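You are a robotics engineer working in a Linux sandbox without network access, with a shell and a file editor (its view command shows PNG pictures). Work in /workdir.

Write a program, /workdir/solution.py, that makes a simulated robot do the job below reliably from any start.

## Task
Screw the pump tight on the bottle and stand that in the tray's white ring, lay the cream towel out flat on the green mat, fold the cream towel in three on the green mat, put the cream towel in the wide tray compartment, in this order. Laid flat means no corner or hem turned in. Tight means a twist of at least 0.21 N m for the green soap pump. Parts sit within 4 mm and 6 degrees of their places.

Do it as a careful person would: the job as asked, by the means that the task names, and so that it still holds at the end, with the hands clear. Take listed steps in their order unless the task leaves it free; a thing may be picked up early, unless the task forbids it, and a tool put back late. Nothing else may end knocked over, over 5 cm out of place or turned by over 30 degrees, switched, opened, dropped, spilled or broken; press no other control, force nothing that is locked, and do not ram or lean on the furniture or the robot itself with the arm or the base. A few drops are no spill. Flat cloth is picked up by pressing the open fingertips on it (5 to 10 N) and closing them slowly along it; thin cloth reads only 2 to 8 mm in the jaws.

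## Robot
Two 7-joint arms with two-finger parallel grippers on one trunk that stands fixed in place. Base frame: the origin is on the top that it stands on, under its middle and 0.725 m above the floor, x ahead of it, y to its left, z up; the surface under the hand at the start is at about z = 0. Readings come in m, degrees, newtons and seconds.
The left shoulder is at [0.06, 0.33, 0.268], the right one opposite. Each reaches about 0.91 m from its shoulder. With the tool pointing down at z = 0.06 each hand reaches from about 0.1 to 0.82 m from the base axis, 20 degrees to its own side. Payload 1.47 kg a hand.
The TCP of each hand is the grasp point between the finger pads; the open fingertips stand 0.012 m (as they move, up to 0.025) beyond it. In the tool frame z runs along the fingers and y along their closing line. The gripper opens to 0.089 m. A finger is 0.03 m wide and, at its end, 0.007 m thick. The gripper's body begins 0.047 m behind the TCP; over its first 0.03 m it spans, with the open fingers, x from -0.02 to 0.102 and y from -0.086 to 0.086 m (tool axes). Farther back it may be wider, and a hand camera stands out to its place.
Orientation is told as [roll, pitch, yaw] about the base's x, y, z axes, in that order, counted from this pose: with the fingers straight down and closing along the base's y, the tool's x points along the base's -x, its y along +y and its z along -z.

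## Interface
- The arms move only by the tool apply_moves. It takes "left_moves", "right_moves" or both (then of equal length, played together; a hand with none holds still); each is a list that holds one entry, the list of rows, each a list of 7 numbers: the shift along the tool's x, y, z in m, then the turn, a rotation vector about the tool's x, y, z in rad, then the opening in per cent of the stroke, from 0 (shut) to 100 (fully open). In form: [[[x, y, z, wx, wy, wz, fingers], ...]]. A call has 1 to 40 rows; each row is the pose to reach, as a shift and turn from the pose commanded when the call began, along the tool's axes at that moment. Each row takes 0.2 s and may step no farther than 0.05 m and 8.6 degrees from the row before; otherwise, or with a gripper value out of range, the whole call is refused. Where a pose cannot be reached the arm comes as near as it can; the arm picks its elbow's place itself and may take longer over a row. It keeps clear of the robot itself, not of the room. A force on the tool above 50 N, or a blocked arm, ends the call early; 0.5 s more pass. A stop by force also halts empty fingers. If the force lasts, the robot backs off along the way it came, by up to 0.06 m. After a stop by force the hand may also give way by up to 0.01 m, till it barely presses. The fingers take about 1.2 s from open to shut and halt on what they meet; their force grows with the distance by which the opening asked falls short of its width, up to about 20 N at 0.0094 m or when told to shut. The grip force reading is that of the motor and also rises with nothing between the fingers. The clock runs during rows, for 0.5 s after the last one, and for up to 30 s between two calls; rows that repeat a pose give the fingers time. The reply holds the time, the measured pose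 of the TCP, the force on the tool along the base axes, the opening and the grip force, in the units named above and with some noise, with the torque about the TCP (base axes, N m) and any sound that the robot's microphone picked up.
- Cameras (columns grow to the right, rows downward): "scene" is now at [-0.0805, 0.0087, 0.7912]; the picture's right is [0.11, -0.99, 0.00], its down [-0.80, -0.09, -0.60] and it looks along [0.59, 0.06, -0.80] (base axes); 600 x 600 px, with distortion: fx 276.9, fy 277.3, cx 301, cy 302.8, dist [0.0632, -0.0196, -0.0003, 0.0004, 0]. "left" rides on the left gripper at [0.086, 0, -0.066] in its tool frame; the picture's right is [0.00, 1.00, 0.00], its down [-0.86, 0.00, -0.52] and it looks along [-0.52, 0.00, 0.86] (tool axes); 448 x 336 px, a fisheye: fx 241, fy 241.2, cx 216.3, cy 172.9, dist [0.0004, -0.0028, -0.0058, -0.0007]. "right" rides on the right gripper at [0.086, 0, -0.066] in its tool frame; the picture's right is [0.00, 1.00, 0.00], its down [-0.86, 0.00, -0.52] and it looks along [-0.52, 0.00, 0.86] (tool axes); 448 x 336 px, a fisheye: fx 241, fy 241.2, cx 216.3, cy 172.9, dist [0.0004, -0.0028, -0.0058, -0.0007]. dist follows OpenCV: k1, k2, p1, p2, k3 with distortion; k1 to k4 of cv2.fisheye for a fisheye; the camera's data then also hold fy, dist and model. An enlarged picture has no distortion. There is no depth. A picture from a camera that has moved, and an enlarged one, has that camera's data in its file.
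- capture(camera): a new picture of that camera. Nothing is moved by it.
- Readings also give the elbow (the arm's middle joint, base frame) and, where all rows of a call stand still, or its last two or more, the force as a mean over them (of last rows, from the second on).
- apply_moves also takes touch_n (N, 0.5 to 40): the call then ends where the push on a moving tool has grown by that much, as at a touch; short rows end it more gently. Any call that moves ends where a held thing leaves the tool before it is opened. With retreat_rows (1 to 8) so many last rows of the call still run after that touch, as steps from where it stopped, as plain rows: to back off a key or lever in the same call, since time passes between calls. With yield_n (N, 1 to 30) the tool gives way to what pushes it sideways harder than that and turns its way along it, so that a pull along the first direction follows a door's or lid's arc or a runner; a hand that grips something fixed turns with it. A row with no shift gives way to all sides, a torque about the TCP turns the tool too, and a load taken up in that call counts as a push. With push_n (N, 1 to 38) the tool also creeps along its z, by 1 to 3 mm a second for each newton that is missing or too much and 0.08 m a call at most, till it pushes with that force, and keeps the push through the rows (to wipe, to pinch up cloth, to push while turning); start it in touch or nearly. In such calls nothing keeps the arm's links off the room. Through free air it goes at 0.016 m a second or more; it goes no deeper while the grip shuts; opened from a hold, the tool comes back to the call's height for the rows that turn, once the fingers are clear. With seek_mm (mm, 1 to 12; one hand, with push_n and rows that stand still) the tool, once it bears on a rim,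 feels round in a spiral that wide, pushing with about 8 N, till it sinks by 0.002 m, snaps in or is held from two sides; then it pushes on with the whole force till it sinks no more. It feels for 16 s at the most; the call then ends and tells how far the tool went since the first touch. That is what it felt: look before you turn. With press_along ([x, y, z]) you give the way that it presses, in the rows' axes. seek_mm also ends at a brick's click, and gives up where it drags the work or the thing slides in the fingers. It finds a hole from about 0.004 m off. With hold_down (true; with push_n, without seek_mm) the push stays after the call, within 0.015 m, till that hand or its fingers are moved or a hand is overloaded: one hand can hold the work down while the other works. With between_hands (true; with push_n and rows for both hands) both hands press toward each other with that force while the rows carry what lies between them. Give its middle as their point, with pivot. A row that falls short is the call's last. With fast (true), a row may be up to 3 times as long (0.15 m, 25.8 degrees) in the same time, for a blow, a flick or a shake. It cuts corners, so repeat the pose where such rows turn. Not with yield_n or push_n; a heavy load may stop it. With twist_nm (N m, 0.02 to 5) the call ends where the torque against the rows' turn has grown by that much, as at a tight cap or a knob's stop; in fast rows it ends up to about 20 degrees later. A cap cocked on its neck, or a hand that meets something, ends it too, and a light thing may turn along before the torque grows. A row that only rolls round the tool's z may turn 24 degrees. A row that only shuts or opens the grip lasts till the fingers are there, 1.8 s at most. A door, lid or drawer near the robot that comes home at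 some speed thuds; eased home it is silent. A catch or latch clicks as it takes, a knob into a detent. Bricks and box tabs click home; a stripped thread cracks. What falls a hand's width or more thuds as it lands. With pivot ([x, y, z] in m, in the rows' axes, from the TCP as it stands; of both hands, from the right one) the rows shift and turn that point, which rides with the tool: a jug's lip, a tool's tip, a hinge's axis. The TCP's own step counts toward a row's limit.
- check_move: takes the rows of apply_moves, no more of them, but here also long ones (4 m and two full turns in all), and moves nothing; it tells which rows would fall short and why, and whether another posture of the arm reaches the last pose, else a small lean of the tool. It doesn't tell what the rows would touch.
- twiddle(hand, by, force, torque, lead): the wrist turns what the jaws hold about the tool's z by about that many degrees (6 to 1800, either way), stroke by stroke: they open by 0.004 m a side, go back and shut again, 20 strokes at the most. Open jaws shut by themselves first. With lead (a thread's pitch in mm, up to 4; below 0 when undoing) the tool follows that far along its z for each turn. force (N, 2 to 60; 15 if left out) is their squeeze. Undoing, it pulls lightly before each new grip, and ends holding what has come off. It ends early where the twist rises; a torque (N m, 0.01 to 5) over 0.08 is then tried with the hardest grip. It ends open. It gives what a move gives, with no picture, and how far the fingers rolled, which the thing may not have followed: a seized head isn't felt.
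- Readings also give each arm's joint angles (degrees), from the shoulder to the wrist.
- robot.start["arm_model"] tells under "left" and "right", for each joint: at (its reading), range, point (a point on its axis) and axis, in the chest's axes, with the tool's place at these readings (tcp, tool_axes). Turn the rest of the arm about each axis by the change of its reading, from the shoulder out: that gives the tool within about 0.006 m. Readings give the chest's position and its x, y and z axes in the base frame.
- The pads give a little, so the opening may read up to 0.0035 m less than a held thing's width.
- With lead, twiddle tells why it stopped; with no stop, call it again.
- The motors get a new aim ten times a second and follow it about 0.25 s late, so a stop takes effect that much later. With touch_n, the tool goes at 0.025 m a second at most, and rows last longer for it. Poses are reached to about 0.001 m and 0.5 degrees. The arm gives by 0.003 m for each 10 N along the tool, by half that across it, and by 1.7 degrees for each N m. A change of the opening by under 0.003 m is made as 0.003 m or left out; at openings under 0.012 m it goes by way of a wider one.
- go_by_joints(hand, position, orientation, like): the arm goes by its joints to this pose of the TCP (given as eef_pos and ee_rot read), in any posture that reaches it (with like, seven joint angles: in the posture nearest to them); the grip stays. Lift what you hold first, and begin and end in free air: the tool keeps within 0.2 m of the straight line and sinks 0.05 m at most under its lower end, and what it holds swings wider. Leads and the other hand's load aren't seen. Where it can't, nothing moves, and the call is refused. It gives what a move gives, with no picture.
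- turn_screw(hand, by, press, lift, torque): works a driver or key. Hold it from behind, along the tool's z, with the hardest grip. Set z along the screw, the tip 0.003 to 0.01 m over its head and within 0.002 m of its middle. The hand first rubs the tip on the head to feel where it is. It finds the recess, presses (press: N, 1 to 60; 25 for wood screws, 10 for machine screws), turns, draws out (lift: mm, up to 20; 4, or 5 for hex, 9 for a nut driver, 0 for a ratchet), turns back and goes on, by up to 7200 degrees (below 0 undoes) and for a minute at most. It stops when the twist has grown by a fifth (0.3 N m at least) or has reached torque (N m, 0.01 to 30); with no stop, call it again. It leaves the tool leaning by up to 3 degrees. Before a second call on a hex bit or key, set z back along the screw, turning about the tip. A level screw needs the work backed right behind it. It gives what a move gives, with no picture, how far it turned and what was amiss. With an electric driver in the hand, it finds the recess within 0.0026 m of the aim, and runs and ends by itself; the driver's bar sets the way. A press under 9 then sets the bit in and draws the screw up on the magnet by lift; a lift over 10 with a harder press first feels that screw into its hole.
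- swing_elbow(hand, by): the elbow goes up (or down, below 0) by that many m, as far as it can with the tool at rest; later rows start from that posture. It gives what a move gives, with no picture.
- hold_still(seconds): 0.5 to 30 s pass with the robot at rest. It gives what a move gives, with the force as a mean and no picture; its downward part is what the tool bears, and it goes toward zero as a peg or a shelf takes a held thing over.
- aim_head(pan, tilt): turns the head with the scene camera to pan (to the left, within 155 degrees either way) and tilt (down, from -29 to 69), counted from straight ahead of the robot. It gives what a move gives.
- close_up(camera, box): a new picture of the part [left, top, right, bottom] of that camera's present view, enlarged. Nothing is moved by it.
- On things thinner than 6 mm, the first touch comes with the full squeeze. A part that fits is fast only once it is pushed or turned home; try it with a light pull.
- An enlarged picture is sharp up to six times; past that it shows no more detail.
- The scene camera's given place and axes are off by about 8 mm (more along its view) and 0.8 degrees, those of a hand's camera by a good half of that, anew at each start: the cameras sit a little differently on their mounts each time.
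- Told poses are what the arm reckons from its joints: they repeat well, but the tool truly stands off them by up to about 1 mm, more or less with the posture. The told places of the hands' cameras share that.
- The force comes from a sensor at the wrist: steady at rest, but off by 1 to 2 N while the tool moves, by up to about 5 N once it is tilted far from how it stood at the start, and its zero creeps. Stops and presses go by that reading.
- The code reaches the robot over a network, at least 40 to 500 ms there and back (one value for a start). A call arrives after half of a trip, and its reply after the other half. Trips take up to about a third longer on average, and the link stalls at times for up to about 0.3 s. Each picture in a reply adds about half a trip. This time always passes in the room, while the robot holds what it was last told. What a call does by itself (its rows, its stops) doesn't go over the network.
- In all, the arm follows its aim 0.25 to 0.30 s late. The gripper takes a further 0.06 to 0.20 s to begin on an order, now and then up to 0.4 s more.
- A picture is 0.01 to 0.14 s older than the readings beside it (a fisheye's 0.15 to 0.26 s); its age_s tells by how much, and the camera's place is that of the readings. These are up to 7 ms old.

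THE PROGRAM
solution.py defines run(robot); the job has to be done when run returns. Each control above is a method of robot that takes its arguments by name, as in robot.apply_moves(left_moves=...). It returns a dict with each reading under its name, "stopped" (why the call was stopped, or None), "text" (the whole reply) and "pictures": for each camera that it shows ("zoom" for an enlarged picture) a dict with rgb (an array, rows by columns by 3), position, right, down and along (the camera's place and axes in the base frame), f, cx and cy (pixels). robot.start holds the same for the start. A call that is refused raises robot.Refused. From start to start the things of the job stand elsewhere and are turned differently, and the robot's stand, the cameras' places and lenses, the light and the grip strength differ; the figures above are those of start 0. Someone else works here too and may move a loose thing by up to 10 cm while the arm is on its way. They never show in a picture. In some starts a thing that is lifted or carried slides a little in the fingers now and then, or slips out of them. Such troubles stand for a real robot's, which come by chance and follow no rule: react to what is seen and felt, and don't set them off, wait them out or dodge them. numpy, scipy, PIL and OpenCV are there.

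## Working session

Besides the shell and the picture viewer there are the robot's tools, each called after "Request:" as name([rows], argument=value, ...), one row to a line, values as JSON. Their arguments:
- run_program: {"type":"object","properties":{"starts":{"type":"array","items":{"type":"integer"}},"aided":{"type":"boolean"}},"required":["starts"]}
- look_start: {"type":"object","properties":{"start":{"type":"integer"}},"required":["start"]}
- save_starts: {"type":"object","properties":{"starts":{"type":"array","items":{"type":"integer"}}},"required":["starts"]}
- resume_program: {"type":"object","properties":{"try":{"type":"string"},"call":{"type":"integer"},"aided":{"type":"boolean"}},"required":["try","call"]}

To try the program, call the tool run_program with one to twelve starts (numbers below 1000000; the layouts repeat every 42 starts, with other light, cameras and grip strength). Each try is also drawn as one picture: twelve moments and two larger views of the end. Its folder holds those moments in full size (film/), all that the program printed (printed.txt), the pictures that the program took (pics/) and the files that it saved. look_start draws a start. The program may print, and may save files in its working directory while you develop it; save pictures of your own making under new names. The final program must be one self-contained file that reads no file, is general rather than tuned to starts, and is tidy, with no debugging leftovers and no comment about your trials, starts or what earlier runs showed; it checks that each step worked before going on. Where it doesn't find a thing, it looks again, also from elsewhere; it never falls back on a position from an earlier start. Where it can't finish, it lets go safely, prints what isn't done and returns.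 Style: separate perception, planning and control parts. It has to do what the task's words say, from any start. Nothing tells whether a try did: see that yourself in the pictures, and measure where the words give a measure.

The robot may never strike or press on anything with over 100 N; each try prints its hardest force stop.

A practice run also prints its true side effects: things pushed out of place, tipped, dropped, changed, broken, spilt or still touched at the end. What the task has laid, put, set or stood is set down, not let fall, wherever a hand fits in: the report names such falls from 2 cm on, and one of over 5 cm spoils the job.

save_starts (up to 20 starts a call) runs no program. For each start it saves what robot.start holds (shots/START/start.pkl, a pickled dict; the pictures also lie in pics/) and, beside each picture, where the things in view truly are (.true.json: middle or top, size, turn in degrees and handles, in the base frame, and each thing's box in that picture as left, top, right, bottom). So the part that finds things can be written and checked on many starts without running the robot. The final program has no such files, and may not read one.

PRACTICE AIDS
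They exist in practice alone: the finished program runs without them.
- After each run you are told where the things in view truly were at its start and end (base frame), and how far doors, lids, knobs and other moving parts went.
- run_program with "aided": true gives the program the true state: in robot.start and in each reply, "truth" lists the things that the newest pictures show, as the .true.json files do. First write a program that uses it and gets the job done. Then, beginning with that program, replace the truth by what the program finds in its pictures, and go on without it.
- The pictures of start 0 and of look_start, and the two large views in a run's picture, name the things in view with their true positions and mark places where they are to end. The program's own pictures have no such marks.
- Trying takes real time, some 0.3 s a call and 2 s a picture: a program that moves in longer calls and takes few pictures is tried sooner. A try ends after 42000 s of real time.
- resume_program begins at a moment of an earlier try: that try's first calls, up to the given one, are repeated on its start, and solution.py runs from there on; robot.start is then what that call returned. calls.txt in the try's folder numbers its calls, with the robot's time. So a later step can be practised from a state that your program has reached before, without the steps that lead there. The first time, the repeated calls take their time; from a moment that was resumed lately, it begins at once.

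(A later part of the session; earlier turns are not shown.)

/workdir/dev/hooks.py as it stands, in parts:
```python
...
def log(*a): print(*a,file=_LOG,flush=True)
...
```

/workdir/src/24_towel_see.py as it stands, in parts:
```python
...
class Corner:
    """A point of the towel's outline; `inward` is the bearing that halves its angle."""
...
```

```bash
cd /workdir; sed -n '/^LOOK 198/,$p' runs/022_start46/log.txt | sed -E 's/ T=\[[^]]*\]//; s/,\[.Corner.*\]\) Box/ Box/' | grep -v go_by | cut -c1-250
```

```text
LOOK 198 Outline(area=1.01 Box([0.3638 0.1338],90.5,[0.419  0.2567]) short=0.0063 folds=0 hems [(np.False_, 1.4), (np.True_, 1.5), (np.False_, 1.9), (np.True_, 2.0)]
ENTER lies_flat (Outline(area=1.01,['Corner([ 0.241  -0.0761],in=46,ang=92,f=0.5)', 'Corner([ 0.4982 -0.0705],in=141,ang=91,f=0.5)', 'Corner([0.4924 0.3413],in=220,ang=99,f=1.0)', 'Corner([0.2375 0.3439],in=-45,ang=90,f=0.5)']))
LEAVE lies_flat .
ENTER fold ((Box([0.3638 0.1338],90.5,[0.419  0.2567]),Box([0.3638 0.1338],270.5,[0.419  0.2567])),0.1393,0.006)
TAKE {'right': ([0.257, 0.33], -91, 270, 0, 0.036), 'left': ([0.472, 0.327], -91, 270, 0, 0.036)} merit 8.4 end {'left': ([0.475, 0.067, 0.126], [-45.0, -1.0, 180.0]), 'right': ([0.26, 0.06, 0.126], [-45.0, -1.0, 180.0])}
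#202 close_up {'camera': 'scene', 'box': [173, 216, 349, 392]}
   towel [[0.245, -0.074, 0.003], [0.497, -0.068, 0.007], [0.492, 0.339, 0.003], [0.241, 0.343, 0.003]] 1.0 0.011
#203 check_move every row is in reach
CHECK True {'left': [-3.0, -0.0, 3.0, -0.0, 0.0, 0.0, 0.0], 'right': [-0.0, -1.0, 0.0, 1.0, -0.0, -0.0, 0.0]}
#204 apply  t=423.3/3604 l p=[0.4721,0.3273,0.0548] r=[0.0,0.0,179.4] F=[-0.2,0.3,-0.2] g=0.036/0.0
#204 apply  t=423.3/3604 r p=[0.2562,0.3312,0.0547] r=[0.0,0.0,179.4] F=[-0.6,-0.3,-0.3] g=0.0356/0.1
#205 apply {'touch_n': 3} t=425.9/3622 r p=[0.2573,0.3315,0.0288] r=[0.1,0.1,179.4] F=[-0.7,-0.5,1.6] g=0.0356/0.1
      >> ["stopped in row 9 (right hand): the force on the tool changed by as much as was asked; the commanded pose now lies on the row's line, as far along as the tool got"]
#206 apply {'touch_n': 3} t=428.4/3652 l p=[0.4728,0.3274,0.0283] r=[0.0,0.0,179.5] F=[0.6,0.2,1.9] g=0.036/0.3
      >> ["stopped in row 9 (left hand): the force on the tool changed by as much as was asked; the commanded pose now lies on the row's line, as far along as the tool got"]
#207 apply {'push_n': 8,'press_along': [-0.0017453283658983088,0.0,0.9999984769132875]} t=431.7/3701 r p=[0.2581,0.332,0.0287] r=[-0.1,0.3,179.3] F=[-0.4,-2.2,7.6] g=0.0048/15.1
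#208 apply {'push_n': 8,'press_along': [0.0,0.0,1.0]} t=434.4/3739 l p=[0.4736,0.3259,0.0278] r=[0.1,0.1,179.2] F=[0.4,-1.0,7.9] g=0.0044/25.3
#209 apply  t=435.4/3755 l p=[0.4717,0.3277,0.0312] r=[0.0,-0.3,179.3] F=[-0.2,0.0,0.2] g=0.0044/25.8
#209 apply  t=435.4/3755 r p=[0.2569,0.3307,0.0304] r=[0.2,0.1,179.3] F=[-0.3,-0.3,-0.3] g=0.0048/15.6
#210 apply  t=441.0/3855 l p=[0.4755,0.0943,0.0384] r=[-45.1,-0.2,179.9] F=[-0.3,0.9,0.3] g=0.0044/25.3
#210 apply  t=441.0/3855 r p=[0.2606,0.0886,0.0376] r=[-45.1,-0.7,179.6] F=[-0.9,-2.0,1.2] g=0.0044/15.1
#211 apply  t=442.4/3875 l p=[0.4755,0.0943,0.0384] r=[-45.1,-0.2,179.9] F=[-0.3,0.9,0.3] g=0.0224/0.1
#211 apply  t=442.4/3875 r p=[0.2605,0.0886,0.0376] r=[-45.1,-0.7,179.6] F=[-1.1,-1.9,0.7] g=0.0224/0.0
#212 apply  t=445.7/3896 l p=[0.4752,0.0667,0.1252] r=[-45.0,-1.1,179.8] F=[0.0,0.9,0.5] g=0.0224/0.1
#212 apply  t=445.7/3896 r p=[0.2599,0.06,0.1264] r=[-45.1,-0.7,179.7] F=[-1.1,-1.8,0.8] g=0.0224/0.1
LEAVE fold Box([0.3638 0.1338],90.5,[0.419  0.2567])
#216 close_up {'camera': 'scene', 'box': [173, 216, 349, 392]}
   towel [[0.235, -0.054, 0.003], [0.49, -0.059, 0.008], [0.5, 0.078, 0.01], [0.245, 0.073, 0.017]] 0.66 0.019
   towel [[0.235, -0.054, 0.003], [0.49, -0.059, 0.008], [0.5, 0.078, 0.01], [0.245, 0.073, 0.017]] 0.66 0.019
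LOOK 216 Outline(area=0.68 Box([0.3621 0.0754],88.7,[0.2733 0.2627]) short=0.0754 folds=1 hems []
#217 close_up {'camera': 'scene', 'box': [224, 260, 322, 357]}
ENTER fold ((Box([0.3621 0.0754],268.7,[0.2733 0.2627])),0.1339,0.012)
TAKE {'left': ([0.469, -0.047], 89, 270, 0, 0.036), 'right': ([0.25, -0.043], 89, 270, 0, 0.036)} merit 10.5 end {'left': ([0.474, 0.157, 0.145], [-0.0, -0.0, -1.0]), 'right': ([0.255, 0.163, 0.145], [-0.0, -0.0, -1.0])}
#221 close_up {'camera': 'scene', 'box': [173, 216, 349, 392]}
   towel [[0.235, -0.054, 0.003], [0.49, -0.059, 0.008], [0.5, 0.078, 0.01], [0.245, 0.073, 0.017]] 0.66 0.019
#222 check_move every row is in reach
CHECK True {'left': [1.0, -0.0, -1.0, -0.0, 0.0, -0.0, -0.0], 'right': [0.0, -0.0, -0.0, -0.0, -0.0, 0.0, 0.0]}
#223 apply  t=465.5/3958 l p=[0.4681,-0.047,0.055] r=[0.0,0.0,-1.1] F=[-0.3,0.4,0.4] g=0.0356/0.0
#223 apply  t=465.5/3958 r p=[0.251,-0.0431,0.0553] r=[-0.1,0.0,-1.1] F=[-0.8,-0.4,0.0] g=0.0356/0.2
#224 apply {'touch_n': 3} t=468.0/3976 l p=[0.4691,-0.0467,0.0282] r=[0.1,-0.1,-1.1] F=[0.4,-0.4,2.1] g=0.0356/0.1
      >> ["stopped in row 9 (left hand): the force on the tool changed by as much as was asked; the commanded pose now lies on the row's line, as far along as the tool got"]
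#225 apply {'touch_n': 3} t=470.4/4013 r p=[0.251,-0.0425,0.0283] r=[0.1,0.0,-1.1] F=[-1.3,-0.4,2.0] g=0.0356/0.3
      >> ["stopped in row 9 (right hand): the force on the tool changed by as much as was asked; the commanded pose now lies on the row's line, as far along as the tool got"]
#226 apply {'push_n': 8,'press_along': [0.0017453283658983084,-0.0017453257076118658,0.9999969538288951]} t=473.8/4062 l p=[0.4699,-0.047,0.0275] r=[0.3,-0.3,-1.3] F=[-1.9,3.3,9.2] g=0.0052/16.6
#227 apply {'push_n': 8,'press_along': [0.0017453283658983092,-0.0017453257076118663,0.9999969538288954]} t=477.3/4119 r p=[0.2523,-0.0399,0.0278] r=[0.7,-0.1,-1.0] F=[-0.2,1.6,7.2] g=0.0044/24.3
#228 apply  t=478.2/4133 l p=[0.4683,-0.0469,0.0308] r=[0.2,-0.1,-1.4] F=[-0.2,0.3,0.0] g=0.0048/16.7
#228 apply  t=478.2/4133 r p=[0.2507,-0.0432,0.0313] r=[0.1,0.0,-1.0] F=[0.0,-0.2,0.0] g=0.0044/25.0
#229 apply  t=483.3/4220 l p=[0.4733,0.1574,0.0452] r=[-0.2,-0.1,-0.9] F=[-0.5,0.2,0.0] g=0.0048/16.5
#229 apply  t=483.3/4220 r p=[0.2557,0.1642,0.0444] r=[0.1,0.0,-1.0] F=[-0.4,-0.5,0.3] g=0.0044/24.9
#230 apply  t=484.6/4236 l p=[0.4733,0.1576,0.0451] r=[-0.2,-0.1,-0.9] F=[0.1,0.5,0.3] g=0.022/0.1
#230 apply  t=484.6/4236 r p=[0.2557,0.1631,0.0444] r=[0.1,0.0,-1.0] F=[-0.8,-0.4,-0.3] g=0.0224/0.1
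#231 apply  t=487.2/4261 l p=[0.4738,0.1561,0.1446] r=[-0.2,-0.1,-0.8] F=[0.0,0.4,-0.1] g=0.022/0.1
#231 apply  t=487.2/4261 r p=[0.2548,0.1638,0.1449] r=[-0.3,0.0,-1.0] F=[-0.4,-0.2,-0.1] g=0.0224/0.0
LEAVE fold Box([0.3621 0.0754],268.7,[0.2733 0.2627])
#235 close_up {'camera': 'scene', 'box': [173, 216, 349, 392]}
   towel [[0.245, 0.193, 0.025], [0.495, 0.183, 0.028], [0.5, 0.07, 0.019], [0.249, 0.092, 0.021]] 0.34 0.028
   towel [[0.245, 0.193, 0.025], [0.495, 0.183, 0.028], [0.5, 0.07, 0.019], [0.249, 0.092, 0.021]] 0.34 0.028
LOOK 235 Outline(area=0.34 Box([0.3672 0.1324],179.2,[0.27   0.1341]) short=0.1014 folds=2 hems []
#236 close_up {'camera': 'scene', 'box': [210, 260, 306, 356]}
ENTER follow_tray ()
#237 capture {'camera': 'scene'}
LEAVE follow_tray None
ENTER stow (Box([0.3672 0.1324],179.2,[0.27   0.1341]))
#240 check_move every row is in reach
#241 close_up {'camera': 'scene', 'box': [173, 216, 349, 392]}
   towel [[0.245, 0.193, 0.025], [0.495, 0.183, 0.028], [0.5, 0.07, 0.019], [0.249, 0.092, 0.021]] 0.34 0.028
#242 apply  t=507.2/4330 r p=[0.2421,0.1336,0.0559] r=[8.1,0.1,-90.8] F=[-0.5,-0.1,-0.2] g=0.0699/0.1
#243 apply {'touch_n': 3} t=510.0/4362 r p=[0.242,0.134,0.0247] r=[8.1,0.1,-90.8] F=[-0.5,-0.1,1.5] g=0.0705/0.6
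      >> ["stopped in row 11 (right hand): the force on the tool changed by as much as was asked; the commanded pose now lies on the row's line, as far along as the tool got"]
#244 apply {'push_n': 10,'press_along': [-0.0017453283658982882,-0.14090101733278854,0.9900221498246795]} t=513.9/4428 r p=[0.245,0.1374,0.0315] r=[8.6,0.5,-90.9] F=[3.2,-0.3,11.0] g=0.0116/23.9
#245 apply  t=514.8/4448 r p=[0.2425,0.1355,0.0341] r=[8.2,0.2,-90.7] F=[0.8,0.4,3.4] g=0.0088/16.6
#246 apply  t=520.7/4527 r p=[0.3694,0.1326,0.4359] r=[7.5,-0.3,-91.0] F=[-0.6,0.2,-0.9] g=0.0081/14.3
#247 apply  t=529.5/4650 r p=[0.3126,-0.3322,0.2969] r=[-0.1,0.1,107.9] F=[-0.6,-0.3,-0.8] g=0.0075/14.0
#248 apply  t=536.6/4765 r p=[0.5634,-0.2524,0.0457] r=[-0.1,-0.2,107.5] F=[-2.9,-0.6,1.7] g=0.0075/13.7
#249 apply  t=538.1/4784 r p=[0.5644,-0.2523,0.0451] r=[-0.1,-0.2,107.5] F=[-0.7,-0.5,-0.1] g=0.0488/0.1
#250 apply  t=539.8/4797 r p=[0.5631,-0.2517,0.1456] r=[-0.1,0.3,108.0] F=[-0.7,-0.1,-0.2] g=0.0488/0.0
LEAVE stow True
#252 close_up {'camera': 'scene', 'box': [280, 200, 443, 363]}
   towel [[0.603, -0.295, 0.029], [0.366, -0.372, 0.032], [0.31, -0.26, 0.016], [0.559, -0.202, 0.03]] 0.34 0.037
   towel [[0.603, -0.295, 0.029], [0.366, -0.372, 0.032], [0.31, -0.26, 0.016], [0.559, -0.202, 0.03]] 0.34 0.037
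LOOK 252 Outline(area=0.36 Box([ 0.4602 -0.2791],15.5,[0.279  0.1368]) short=0.1029 folds=2 hems []
#253 close_up {'camera': 'scene', 'box': [316, 238, 405, 327]}
```

```bash
cd /workdir; cat > dev/lg.sh <<'EOF'
#!/bin/bash
# lg.sh run start from to : log between two call numbers
awk -v a=$3 -v b=$4 '/^#[0-9]+ /{n=substr($1,2)+0} n>=a&&n<=b' /workdir/runs/$1_start$2/log.txt | grep -vE "^(ENTER|LEAVE) lies_flat|^ENTER lay_by_hem|force on the tool changed" | sed -E 's/ T=\[[^]]*\]//; s/,\[.Corner.*\]\) Box/ Box/; s/np.False_/s/g; s/np.True_/L/g; s/,.press_along.: \[[^]]*\]//; s/\/[0-9]+ ([lr]) p=/ \1 /' | cut -c1-${5:-260}
EOF
chmod +x dev/lg.sh; dev/lg.sh 022 42 133 149; echo; dev/lg.sh 022 43 120 137; echo;  dev/lg.sh 022 47 162 172; echo; dev/lg.sh 022 47 238 254 400
```

```text
#133 close_up {'camera': 'scene', 'box': [166, 209, 376, 419]}
   towel [[0.265, 0.15, 0.007], [0.408, 0.131, 0.003], [0.484, 0.124, 0.003], [0.272, 0.19, 0.058]] 0.32 0.058
   towel [[0.265, 0.15, 0.007], [0.408, 0.131, 0.003], [0.484, 0.124, 0.003], [0.272, 0.19, 0.058]] 0.32 0.058
LOOK 133 Outline(area=0.32 Box([0.3773 0.2213],172.8,[0.2125 0.1677]) short=0.1550 folds=0 hems []
LEAVE lay_by_hem None
ENTER lay_by_diagonal (.,Corner([0.2828 0.3223],in=-50,ang=89,f=0.8))
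#134 go_by  t=228.8 l [0.2986,0.3026,0.1195] r=[-0.2,0.1,129.4] F=[0.4,0.5,-0.1] g=0.0889/0.0
#135 check_move every row is in reach
#136 close_up {'camera': 'scene', 'box': [166, 209, 376, 419]}
   towel [[0.265, 0.15, 0.007], [0.408, 0.131, 0.003], [0.484, 0.124, 0.003], [0.272, 0.19, 0.058]] 0.32 0.058
#137 apply  t=230.4 l [0.2983,0.3036,0.0553] r=[0.2,-0.2,129.5] F=[0.2,0.6,-0.2] g=0.0708/0.0
#138 apply {'touch_n': 3} t=233.2 l [0.299,0.3034,0.0183] r=[0.1,-0.1,129.5] F=[-0.8,0.8,2.1] g=0.0713/0.1
#139 apply {'push_n': 8} t=237.2 l [0.2993,0.3026,0.025] r=[0.0,0.0,129.4] F=[-1.2,1.6,10.0] g=0.0073/19.2
#140 apply  t=238.1 l [0.2979,0.3037,0.0295] r=[0.0,0.0,129.5] F=[0.4,0.4,-0.2] g=0.0068/19.0
#141 apply  t=243.5 l [0.3495,0.0627,0.5212] r=[-0.1,0.0,60.1] F=[0.4,0.5,-0.8] g=0.0068/18.5
#142 apply  t=249.3 l [0.4953,0.3126,0.2197] r=[0.0,0.0,59.7] F=[0.3,0.5,-0.4] g=0.0068/18.6
#143 close_up {'camera': 'scene', 'box': [165, 209, 375, 419]}
   towel [[0.471, 0.31, 0.003], [0.438, 0.183, 0.004], [0.453, 0.221, 0.009], [0.46, 0.352, 0.158]] 0.18 0.24
#144 apply  t=251.8 l [0.4948,0.3131,0.0596] r=[0.1,0.1,59.9] F=[0.1,0.7,0.2] g=0.0068/18.5
#145 apply  t=253.2 l [0.4947,0.3131,0.0596] r=[0.1,0.1,59.9] F=[0.0,0.7,0.1] g=0.0449/0.0
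#146 apply  t=254.6 l [0.4941,0.3123,0.1404] r=[0.0,0.0,59.9] F=[0.1,0.7,0.1] g=0.0449/0.1
LEAVE lay_by_diagonal Corner([0.4357 0.1798],in=88,ang=97,f=0.6)
#147 go_by  t=257.8 l [0.4959,0.3295,0.7412] r=[0.3,72.0,-179.6] F=[1.1,-0.4,0.3] g=0.0449/0.0
#148 close_up {'camera': 'scene', 'box': [166, 209, 376, 419]}
   towel [[0.47, 0.312, 0.003], [0.438, 0.183, 0.004], [0.451, 0.223, 0.017], [0.397, 0.324, 0.023]] 0.2 0.079
#149 close_up {'camera': 'scene', 'box': [131, 192, 325, 386]}
   towel [[0.47, 0.312, 0.003], [0.438, 0.183, 0.004], [0.451, 0.223, 0.017], [0.397, 0.324, 0.023]] 0.2 0.079
   towel [[0.47, 0.312, 0.003], [0.438, 0.183, 0.004], [0.451, 0.223, 0.017], [0.397, 0.324, 0.023]] 0.2 0.079
LOOK 149 Outline(area=0.22 Box([0.4808 0.2808],23.2,[0.1873 0.1296]) short=0.1571 folds=0 hems []
LEAVE lay_by_hem None
ENTER lay_by_diagonal (.,Corner([0.4352 0.1796],in=87,ang=96,f=0.5))

#120 close_up {'camera': 'scene', 'box': [192, 229, 384, 421]}
   towel [[0.213, -0.169, 0.007], [0.239, -0.072, 0.007], [0.27, 0.057, 0.006], [0.172, -0.147, 0.052]] 0.31 0.052
   towel [[0.213, -0.169, 0.007], [0.239, -0.072, 0.007], [0.27, 0.057, 0.006], [0.172, -0.147, 0.052]] 0.31 0.052
LOOK 120 Outline(area=0.31 Box([ 0.1626 -0.0462],75.3,[0.2294 0.1564]) short=0.1541 folds=0 hems []
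LEAVE lay_by_hem None
ENTER lay_by_diagonal (.,Corner([ 0.0494 -0.116 ],in=26,ang=91,f=0.5))
#121 go_by  t=218.5 r [0.3121,-0.0114,0.4121] r=[-16.9,31.9,-164.0] F=[-0.4,0.1,0.0] g=0.0889/0.0
#122 go_by  t=220.8 r [0.0721,-0.104,0.1203] r=[0.1,0.1,-154.3] F=[-0.6,0.2,0.1] g=0.0889/0.0
#123 check_move every row is in reach
#124 close_up {'camera': 'scene', 'box': [192, 229, 384, 421]}
   towel [[0.213, -0.169, 0.007], [0.239, -0.072, 0.007], [0.27, 0.057, 0.006], [0.172, -0.147, 0.052]] 0.31 0.052
#125 apply  t=222.9 r [0.0718,-0.1057,0.0552] r=[0.0,0.0,-153.8] F=[-0.2,-0.1,0.3] g=0.0708/0.1
#126 apply {'touch_n': 3} t=225.7 r [0.0711,-0.105,0.0201] r=[0.0,0.0,-153.8] F=[-0.1,0.2,0.0] g=0.0708/0.1
#127 apply {'push_n': 8} t=229.4 r [0.0719,-0.1042,0.025] r=[0.0,0.0,-154.2] F=[0.0,-0.6,7.3] g=0.0068/18.7
#128 apply  t=230.3 r [0.0716,-0.1052,0.0298] r=[0.0,0.0,-154.1] F=[-0.2,0.0,0.0] g=0.0068/19.1
#129 apply  t=235.8 r [0.2396,0.0543,0.5207] r=[11.0,22.5,-88.1] F=[-0.1,0.0,-0.1] g=0.0064/17.2
#130 apply  t=241.6 r [0.2395,-0.2354,0.2193] r=[-21.7,-5.9,-88.7] F=[-0.2,0.3,0.3] g=0.0064/17.3
#131 close_up {'camera': 'scene', 'box': [192, 215, 380, 403]}
   towel [[0.2, -0.177, 0.006], [0.262, -0.057, 0.003], [0.225, -0.115, 0.015], [0.287, -0.207, 0.149]] 0.19 0.238
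#132 apply  t=244.0 r [0.2379,-0.2352,0.06] r=[-21.9,-6.1,-88.6] F=[-0.4,0.1,0.7] g=0.0064/17.2
#133 apply  t=245.7 r [0.2379,-0.2352,0.0601] r=[-21.8,-6.1,-88.6] F=[-0.3,-0.1,0.5] g=0.0444/0.1
#134 apply  t=247.2 r [0.2381,-0.2357,0.1399] r=[-21.7,-6.0,-88.7] F=[-0.2,0.1,0.3] g=0.0444/0.1
LEAVE lay_by_diagonal Corner([ 0.2605 -0.056 ],in=-94,ang=92,f=0.6)
#135 go_by  t=250.0 r [0.496,-0.3297,0.74] r=[0.5,72.1,-179.6] F=[-0.6,-0.3,0.0] g=0.0444/0.1
#136 close_up {'camera': 'scene', 'box': [192, 229, 384, 421]}
   towel [[0.205, -0.18, 0.003], [0.261, -0.056, 0.003], [0.225, -0.122, 0.018], [0.306, -0.182, 0.044]] 0.25 0.07
#137 close_up {'camera': 'scene', 'box': [239, 209, 424, 394]}
   towel [[0.205, -0.18, 0.003], [0.261, -0.056, 0.003], [0.225, -0.122, 0.018], [0.306, -0.182, 0.044]] 0.25 0.07
   towel [[0.205, -0.18, 0.003], [0.261, -0.056, 0.003], [0.225, -0.122, 0.018], [0.306, -0.182, 0.044]] 0.25 0.07
LOOK 137 Outline(area=0.25 Box([ 0.2435 -0.1878],60.6,[0.2143 0.1379]) short=0.1569 folds=0 hems []
LEAVE lay_by_hem None
ENTER lay_by_diagonal (.,Corner([ 0.2592 -0.0555],in=-93,ang=93,f=0.5))

#162 apply  t=320.3 l [0.2541,-0.2654,0.4404] r=[25.0,0.5,-163.0] F=[-0.3,0.5,0.1] g=0.0039/21.8
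#162 apply  t=320.3 r [0.0603,-0.2426,0.441] r=[0.2,-0.2,173.9] F=[0.8,0.4,-0.3] g=0.0043/22.6
ENTER stretch (0.241)
#163 apply {'touch_n': 3} t=321.7 l [0.2606,-0.2663,0.44] r=[24.9,0.4,-163.0] F=[-2.0,0.9,-0.1] g=0.0039/21.9
#163 apply {'touch_n': 3} t=321.7 r [0.0532,-0.2418,0.441] r=[0.2,-0.1,173.9] F=[2.1,-0.3,0.0] g=0.0043/21.7
LEAVE stretch 0.2088
#164 apply  t=329.4 l [0.3029,0.1367,0.0336] r=[-15.5,-16.2,-160.7] F=[0.1,0.1,0.0] g=0.0039/21.6
#164 apply  t=329.4 r [0.0967,0.1594,0.0339] r=[0.2,-0.2,173.9] F=[0.4,-0.4,0.7] g=0.0043/21.5
#165 apply  t=330.8 l [0.303,0.1366,0.0336] r=[-15.5,-16.2,-160.7] F=[0.1,0.1,0.2] g=0.0441/0.1
#165 apply  t=330.8 r [0.0967,0.1594,0.0337] r=[0.2,-0.2,173.9] F=[0.4,0.1,-0.1] g=0.0445/0.1
#166 apply  t=333.0 l [0.3036,0.1367,0.1134] r=[-15.5,-16.2,-160.7] F=[0.0,0.3,0.1] g=0.0441/0.0
#166 apply  t=333.0 r [0.0961,0.1589,0.1134] r=[0.2,-0.3,173.9] F=[0.0,0.0,-0.3] g=0.0445/0.1
LEAVE lay_by_hem .
#167 go_by_joints REFUSED it found no way there; nothing moved
#168 go_by_joints REFUSED it found no way there; nothing moved
#169 close_up {'camera': 'scene', 'box': [191, 216, 411, 436]}
   towel [[0.03, -0.21, 0.003], [0.288, -0.218, 0.003], [0.311, 0.146, 0.038], [0.091, 0.165, 0.003]] 0.88 0.038
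   towel [[0.03, -0.21, 0.003], [0.288, -0.218, 0.003], [0.311, 0.146, 0.038], [0.091, 0.165, 0.003]] 0.88 0.038
LOOK 169 Outline(area=0.52 Box([ 0.1241 -0.0315],83.9,[0.3689 0.1593]) short=0.1162 folds=0 hems []
LEAVE lay_by_hem None
ENTER lay_by_diagonal (.,Corner([ 0.0257 -0.212 ],in=42,ang=87,f=0.7))
#170 go_by  t=338.9 r [0.0505,-0.1903,0.1233] r=[0.0,-25.0,-137.9] F=[-0.2,0.3,0.4] g=0.0445/0.1
#171 check_move every row is in reach
#172 close_up {'camera': 'scene', 'box': [191, 216, 411, 436]}
   towel [[0.03, -0.21, 0.003], [0.288, -0.218, 0.003], [0.311, 0.146, 0.038], [0.091, 0.165, 0.003]] 0.88 0.038

#238 close_up {'camera': 'scene', 'box': [191, 216, 411, 436]}
   towel [[0.265, -0.257, 0.008], [0.081, -0.091, 0.008], [0.326, 0.195, 0.011], [0.09, 0.11, 0.003]] 0.58 0.038
   towel [[0.265, -0.257, 0.008], [0.081, -0.091, 0.008], [0.326, 0.195, 0.011], [0.09, 0.11, 0.003]] 0.58 0.038
LOOK 238 Outline(area=0.60 Box([ 0.1939 -0.0178],84.5,[0.3787 0.1853]) short=0.1132 folds=0 hems [(s, 2.1), (s, 2.4)]
TAKE {'left': ([0.112, -0.084], 49, 90, 0, 0.04), 'right': ([0.26, -0.232], 105, 0, 25, 0.071)} merit 7.2 end {'left': ([0.051, -0.166, 0.034], [-0.0, -0.0, 174.0]), 'right': ([0.279, -0.19, 0.034], [20.0, -11.0, 138.0])}
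#239 go_by  t=520.0 l [0.4517,-0.0211,0.4105] r=[12.6,34.2,163.0] F=[0.0,0.2,0.4] g=0.0449/0.0
#240 go_by  t=522.3 l [0.1134,-0.0843,0.1206] r=[-0.1,0.0,138.9] F=[0.1,0.3,0.0] g=0.0449/0.1
#241 go_by  t=524.5 r [0.2618,-0.2394,0.124] r=[-0.2,-25.2,104.8] F=[0.9,-0.8,0.5] g=0.0449/0.0
#242 close_up {'camera': 'scene', 'box': [191, 216, 411, 436]}
   towel [[0.265, -0.257, 0.008], [0.081, -0.091, 0.008], [0.326, 0.195, 0.011], [0.09, 0.11, 0.003]] 0.58 0.038
#243 check_move left hand would fall short: row 7 (row 7: the arm would meet the other arm; short by 0.014 m and 0.0 degrees; no clear posture reaches the last pose from here; it does with the tool turned by [-2.0, -15.0, 0.0] degrees about the base axes)
CHECK False {'left': [-3.0, 0.0, 3.0, -0.0, -0.0, 0.0, -0.0], 'right': [-1.0, -0.0, 0.0, 0.0, 1.0, 0.0, -0.0]}
#244 apply  t=526.0 l [0.1118,-0.0835,0.0548] r=[-0.1,0.0,138.9] F=[0.2,0.3,0.0] g=0.0398/0.2
#244 apply  t=526.0 r [0.2633,-0.2405,0.0598] r=[0.2,-25.1,105.1] F=[0.5,-0.9,0.2] g=0.071/0.0
#245 apply {'touch_n': 3} t=528.3 l [0.1117,-0.0844,0.0289] r=[0.1,0.1,138.9] F=[0.1,0.9,2.9] g=0.0398/0.2
#246 apply {'touch_n': 3} t=531.1 r [0.2622,-0.2395,0.0232] r=[0.1,-25.0,105.1] F=[1.1,-1.0,1.1] g=0.071/0.6
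#247 apply {'push_n': 8} t=533.8 l [0.1127,-0.0858,0.029] r=[0.4,0.3,139.0] F=[1.4,0.5,6.5] g=0.0047/21.9
#248 apply {'push_n': 8} t=543.1 r [0.2637,-0.2401,0.029] r=[-0.1,-24.7,105.1] F=[0.8,-0.7,7.4] g=0.0051/15.1
#249 apply  t=544.8 l [0.1109,-0.0844,0.0334] r=[0.3,0.1,139.0] F=[0.7,0.1,0.2] g=0.0047/22.1
#249 apply  t=544.8 r [0.2624,-0.2401,0.0347] r=[0.0,-24.8,105.1] F=[0.6,-1.1,-0.1] g=0.0051/15.3
LAY Box([ 0.1828 -0.0148],173.8,[0.257 0.418]) 139>174 span 0.229 onward -96
#250 apply  t=551.2 l [0.1064,0.2357,0.4402] r=[-0.2,0.2,173.9] F=[1.4,0.3,-0.2] g=0.0047/22.0
#250 apply  t=551.2 r [0.3102,0.2139,0.4416] r=[-24.3,-6.7,141.3] F=[0.0,-0.6,-0.5] g=0.0047/14.4
ENTER stretch (0.241)
#251 apply {'touch_n': 3} t=552.4 l [0.1026,0.2356,0.4399] r=[-0.2,0.2,173.9] F=[2.5,0.3,-0.1] g=0.0047/22.2
#251 apply {'touch_n': 3} t=552.4 r [0.3122,0.2144,0.4419] r=[-24.2,-6.9,141.5] F=[-1.3,-0.6,-0.2] g=0.0047/14.5
LEAVE stretch 0.2107
#252 apply  t=559.6 l [0.0603,-0.1526,0.0389] r=[-0.2,-0.2,173.7] F=[0.1,0.4,1.3] g=0.0047/22.2
#252 apply  t=559.6 r [0.2712,-0.183,0.0367] r=[20.1,-10.0,137.9] F=[-0.2,0.2,0.9] g=0.0043/14.4
      >> ['left hand out of reach, approached as far as the arm can: row 33 (row 33: the arm would meet the other arm; short by 0.006 m and 0.0 degrees)']
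RAISE lay_by_hem Mishap('the towel was lost or a pose was out of reach')
ENTER free_hands ()
#253 apply  t=561.0 l [0.0603,-0.1525,0.0389] r=[-0.2,-0.2,173.7] F=[0.2,0.4,0.0] g=0.0449/0.1
#253 apply  t=561.0 r [0.2712,-0.183,0.0366] r=[20.1,-10.0,137.9] F=[0.0,-0.1,0.3] g=0.0445/0.1
#254 apply  t=561.8 l [0.0604,-0.1523,0.0441] r=[-0.2,-0.2,173.7] F=[0.2,0.4,-0.1] g=0.0449/0.1
#254 apply  t=561.8 r [0.2704,-0.1827,0.0565] r=[20.0,-9.9,137.9] F=[0.0,-0.1,0.5] g=0.0445/0.0
      >> ['left hand out of reach, approached as far as the arm can: row 1 (row 1: the arm would meet the other arm; short by 0.015 m and 0.0 degrees)']
LEAVE free_hands None
Traceback (most recent call last):
  File "solution.py", line 2565, in full
    job.run(); print('towel done',rig.reply['clock'],spy.n)
    ~~~~~~~^^
  File "solution.py", line 2353, in run
    if self.step():
       ~~~~~~~~~^^
  File "solution.py", line 2363, in step
    seen = self.cloth.look((compartment(room.tray) if self.carried else room.mat).centre,
  File "solution.py", line 2525, in lk
    limit(); o=look(*a); tw(spy); b=o.rectangle()
    ~~~~~^^
  File "solution.py", line 2551, in limit
    if _tm.time()-spy.t0>minutes*60: raise RuntimeError('limit')
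                                     ^^^^^^^^^^^^^^^^^^^^^^^^^^^
RuntimeError: limit
```

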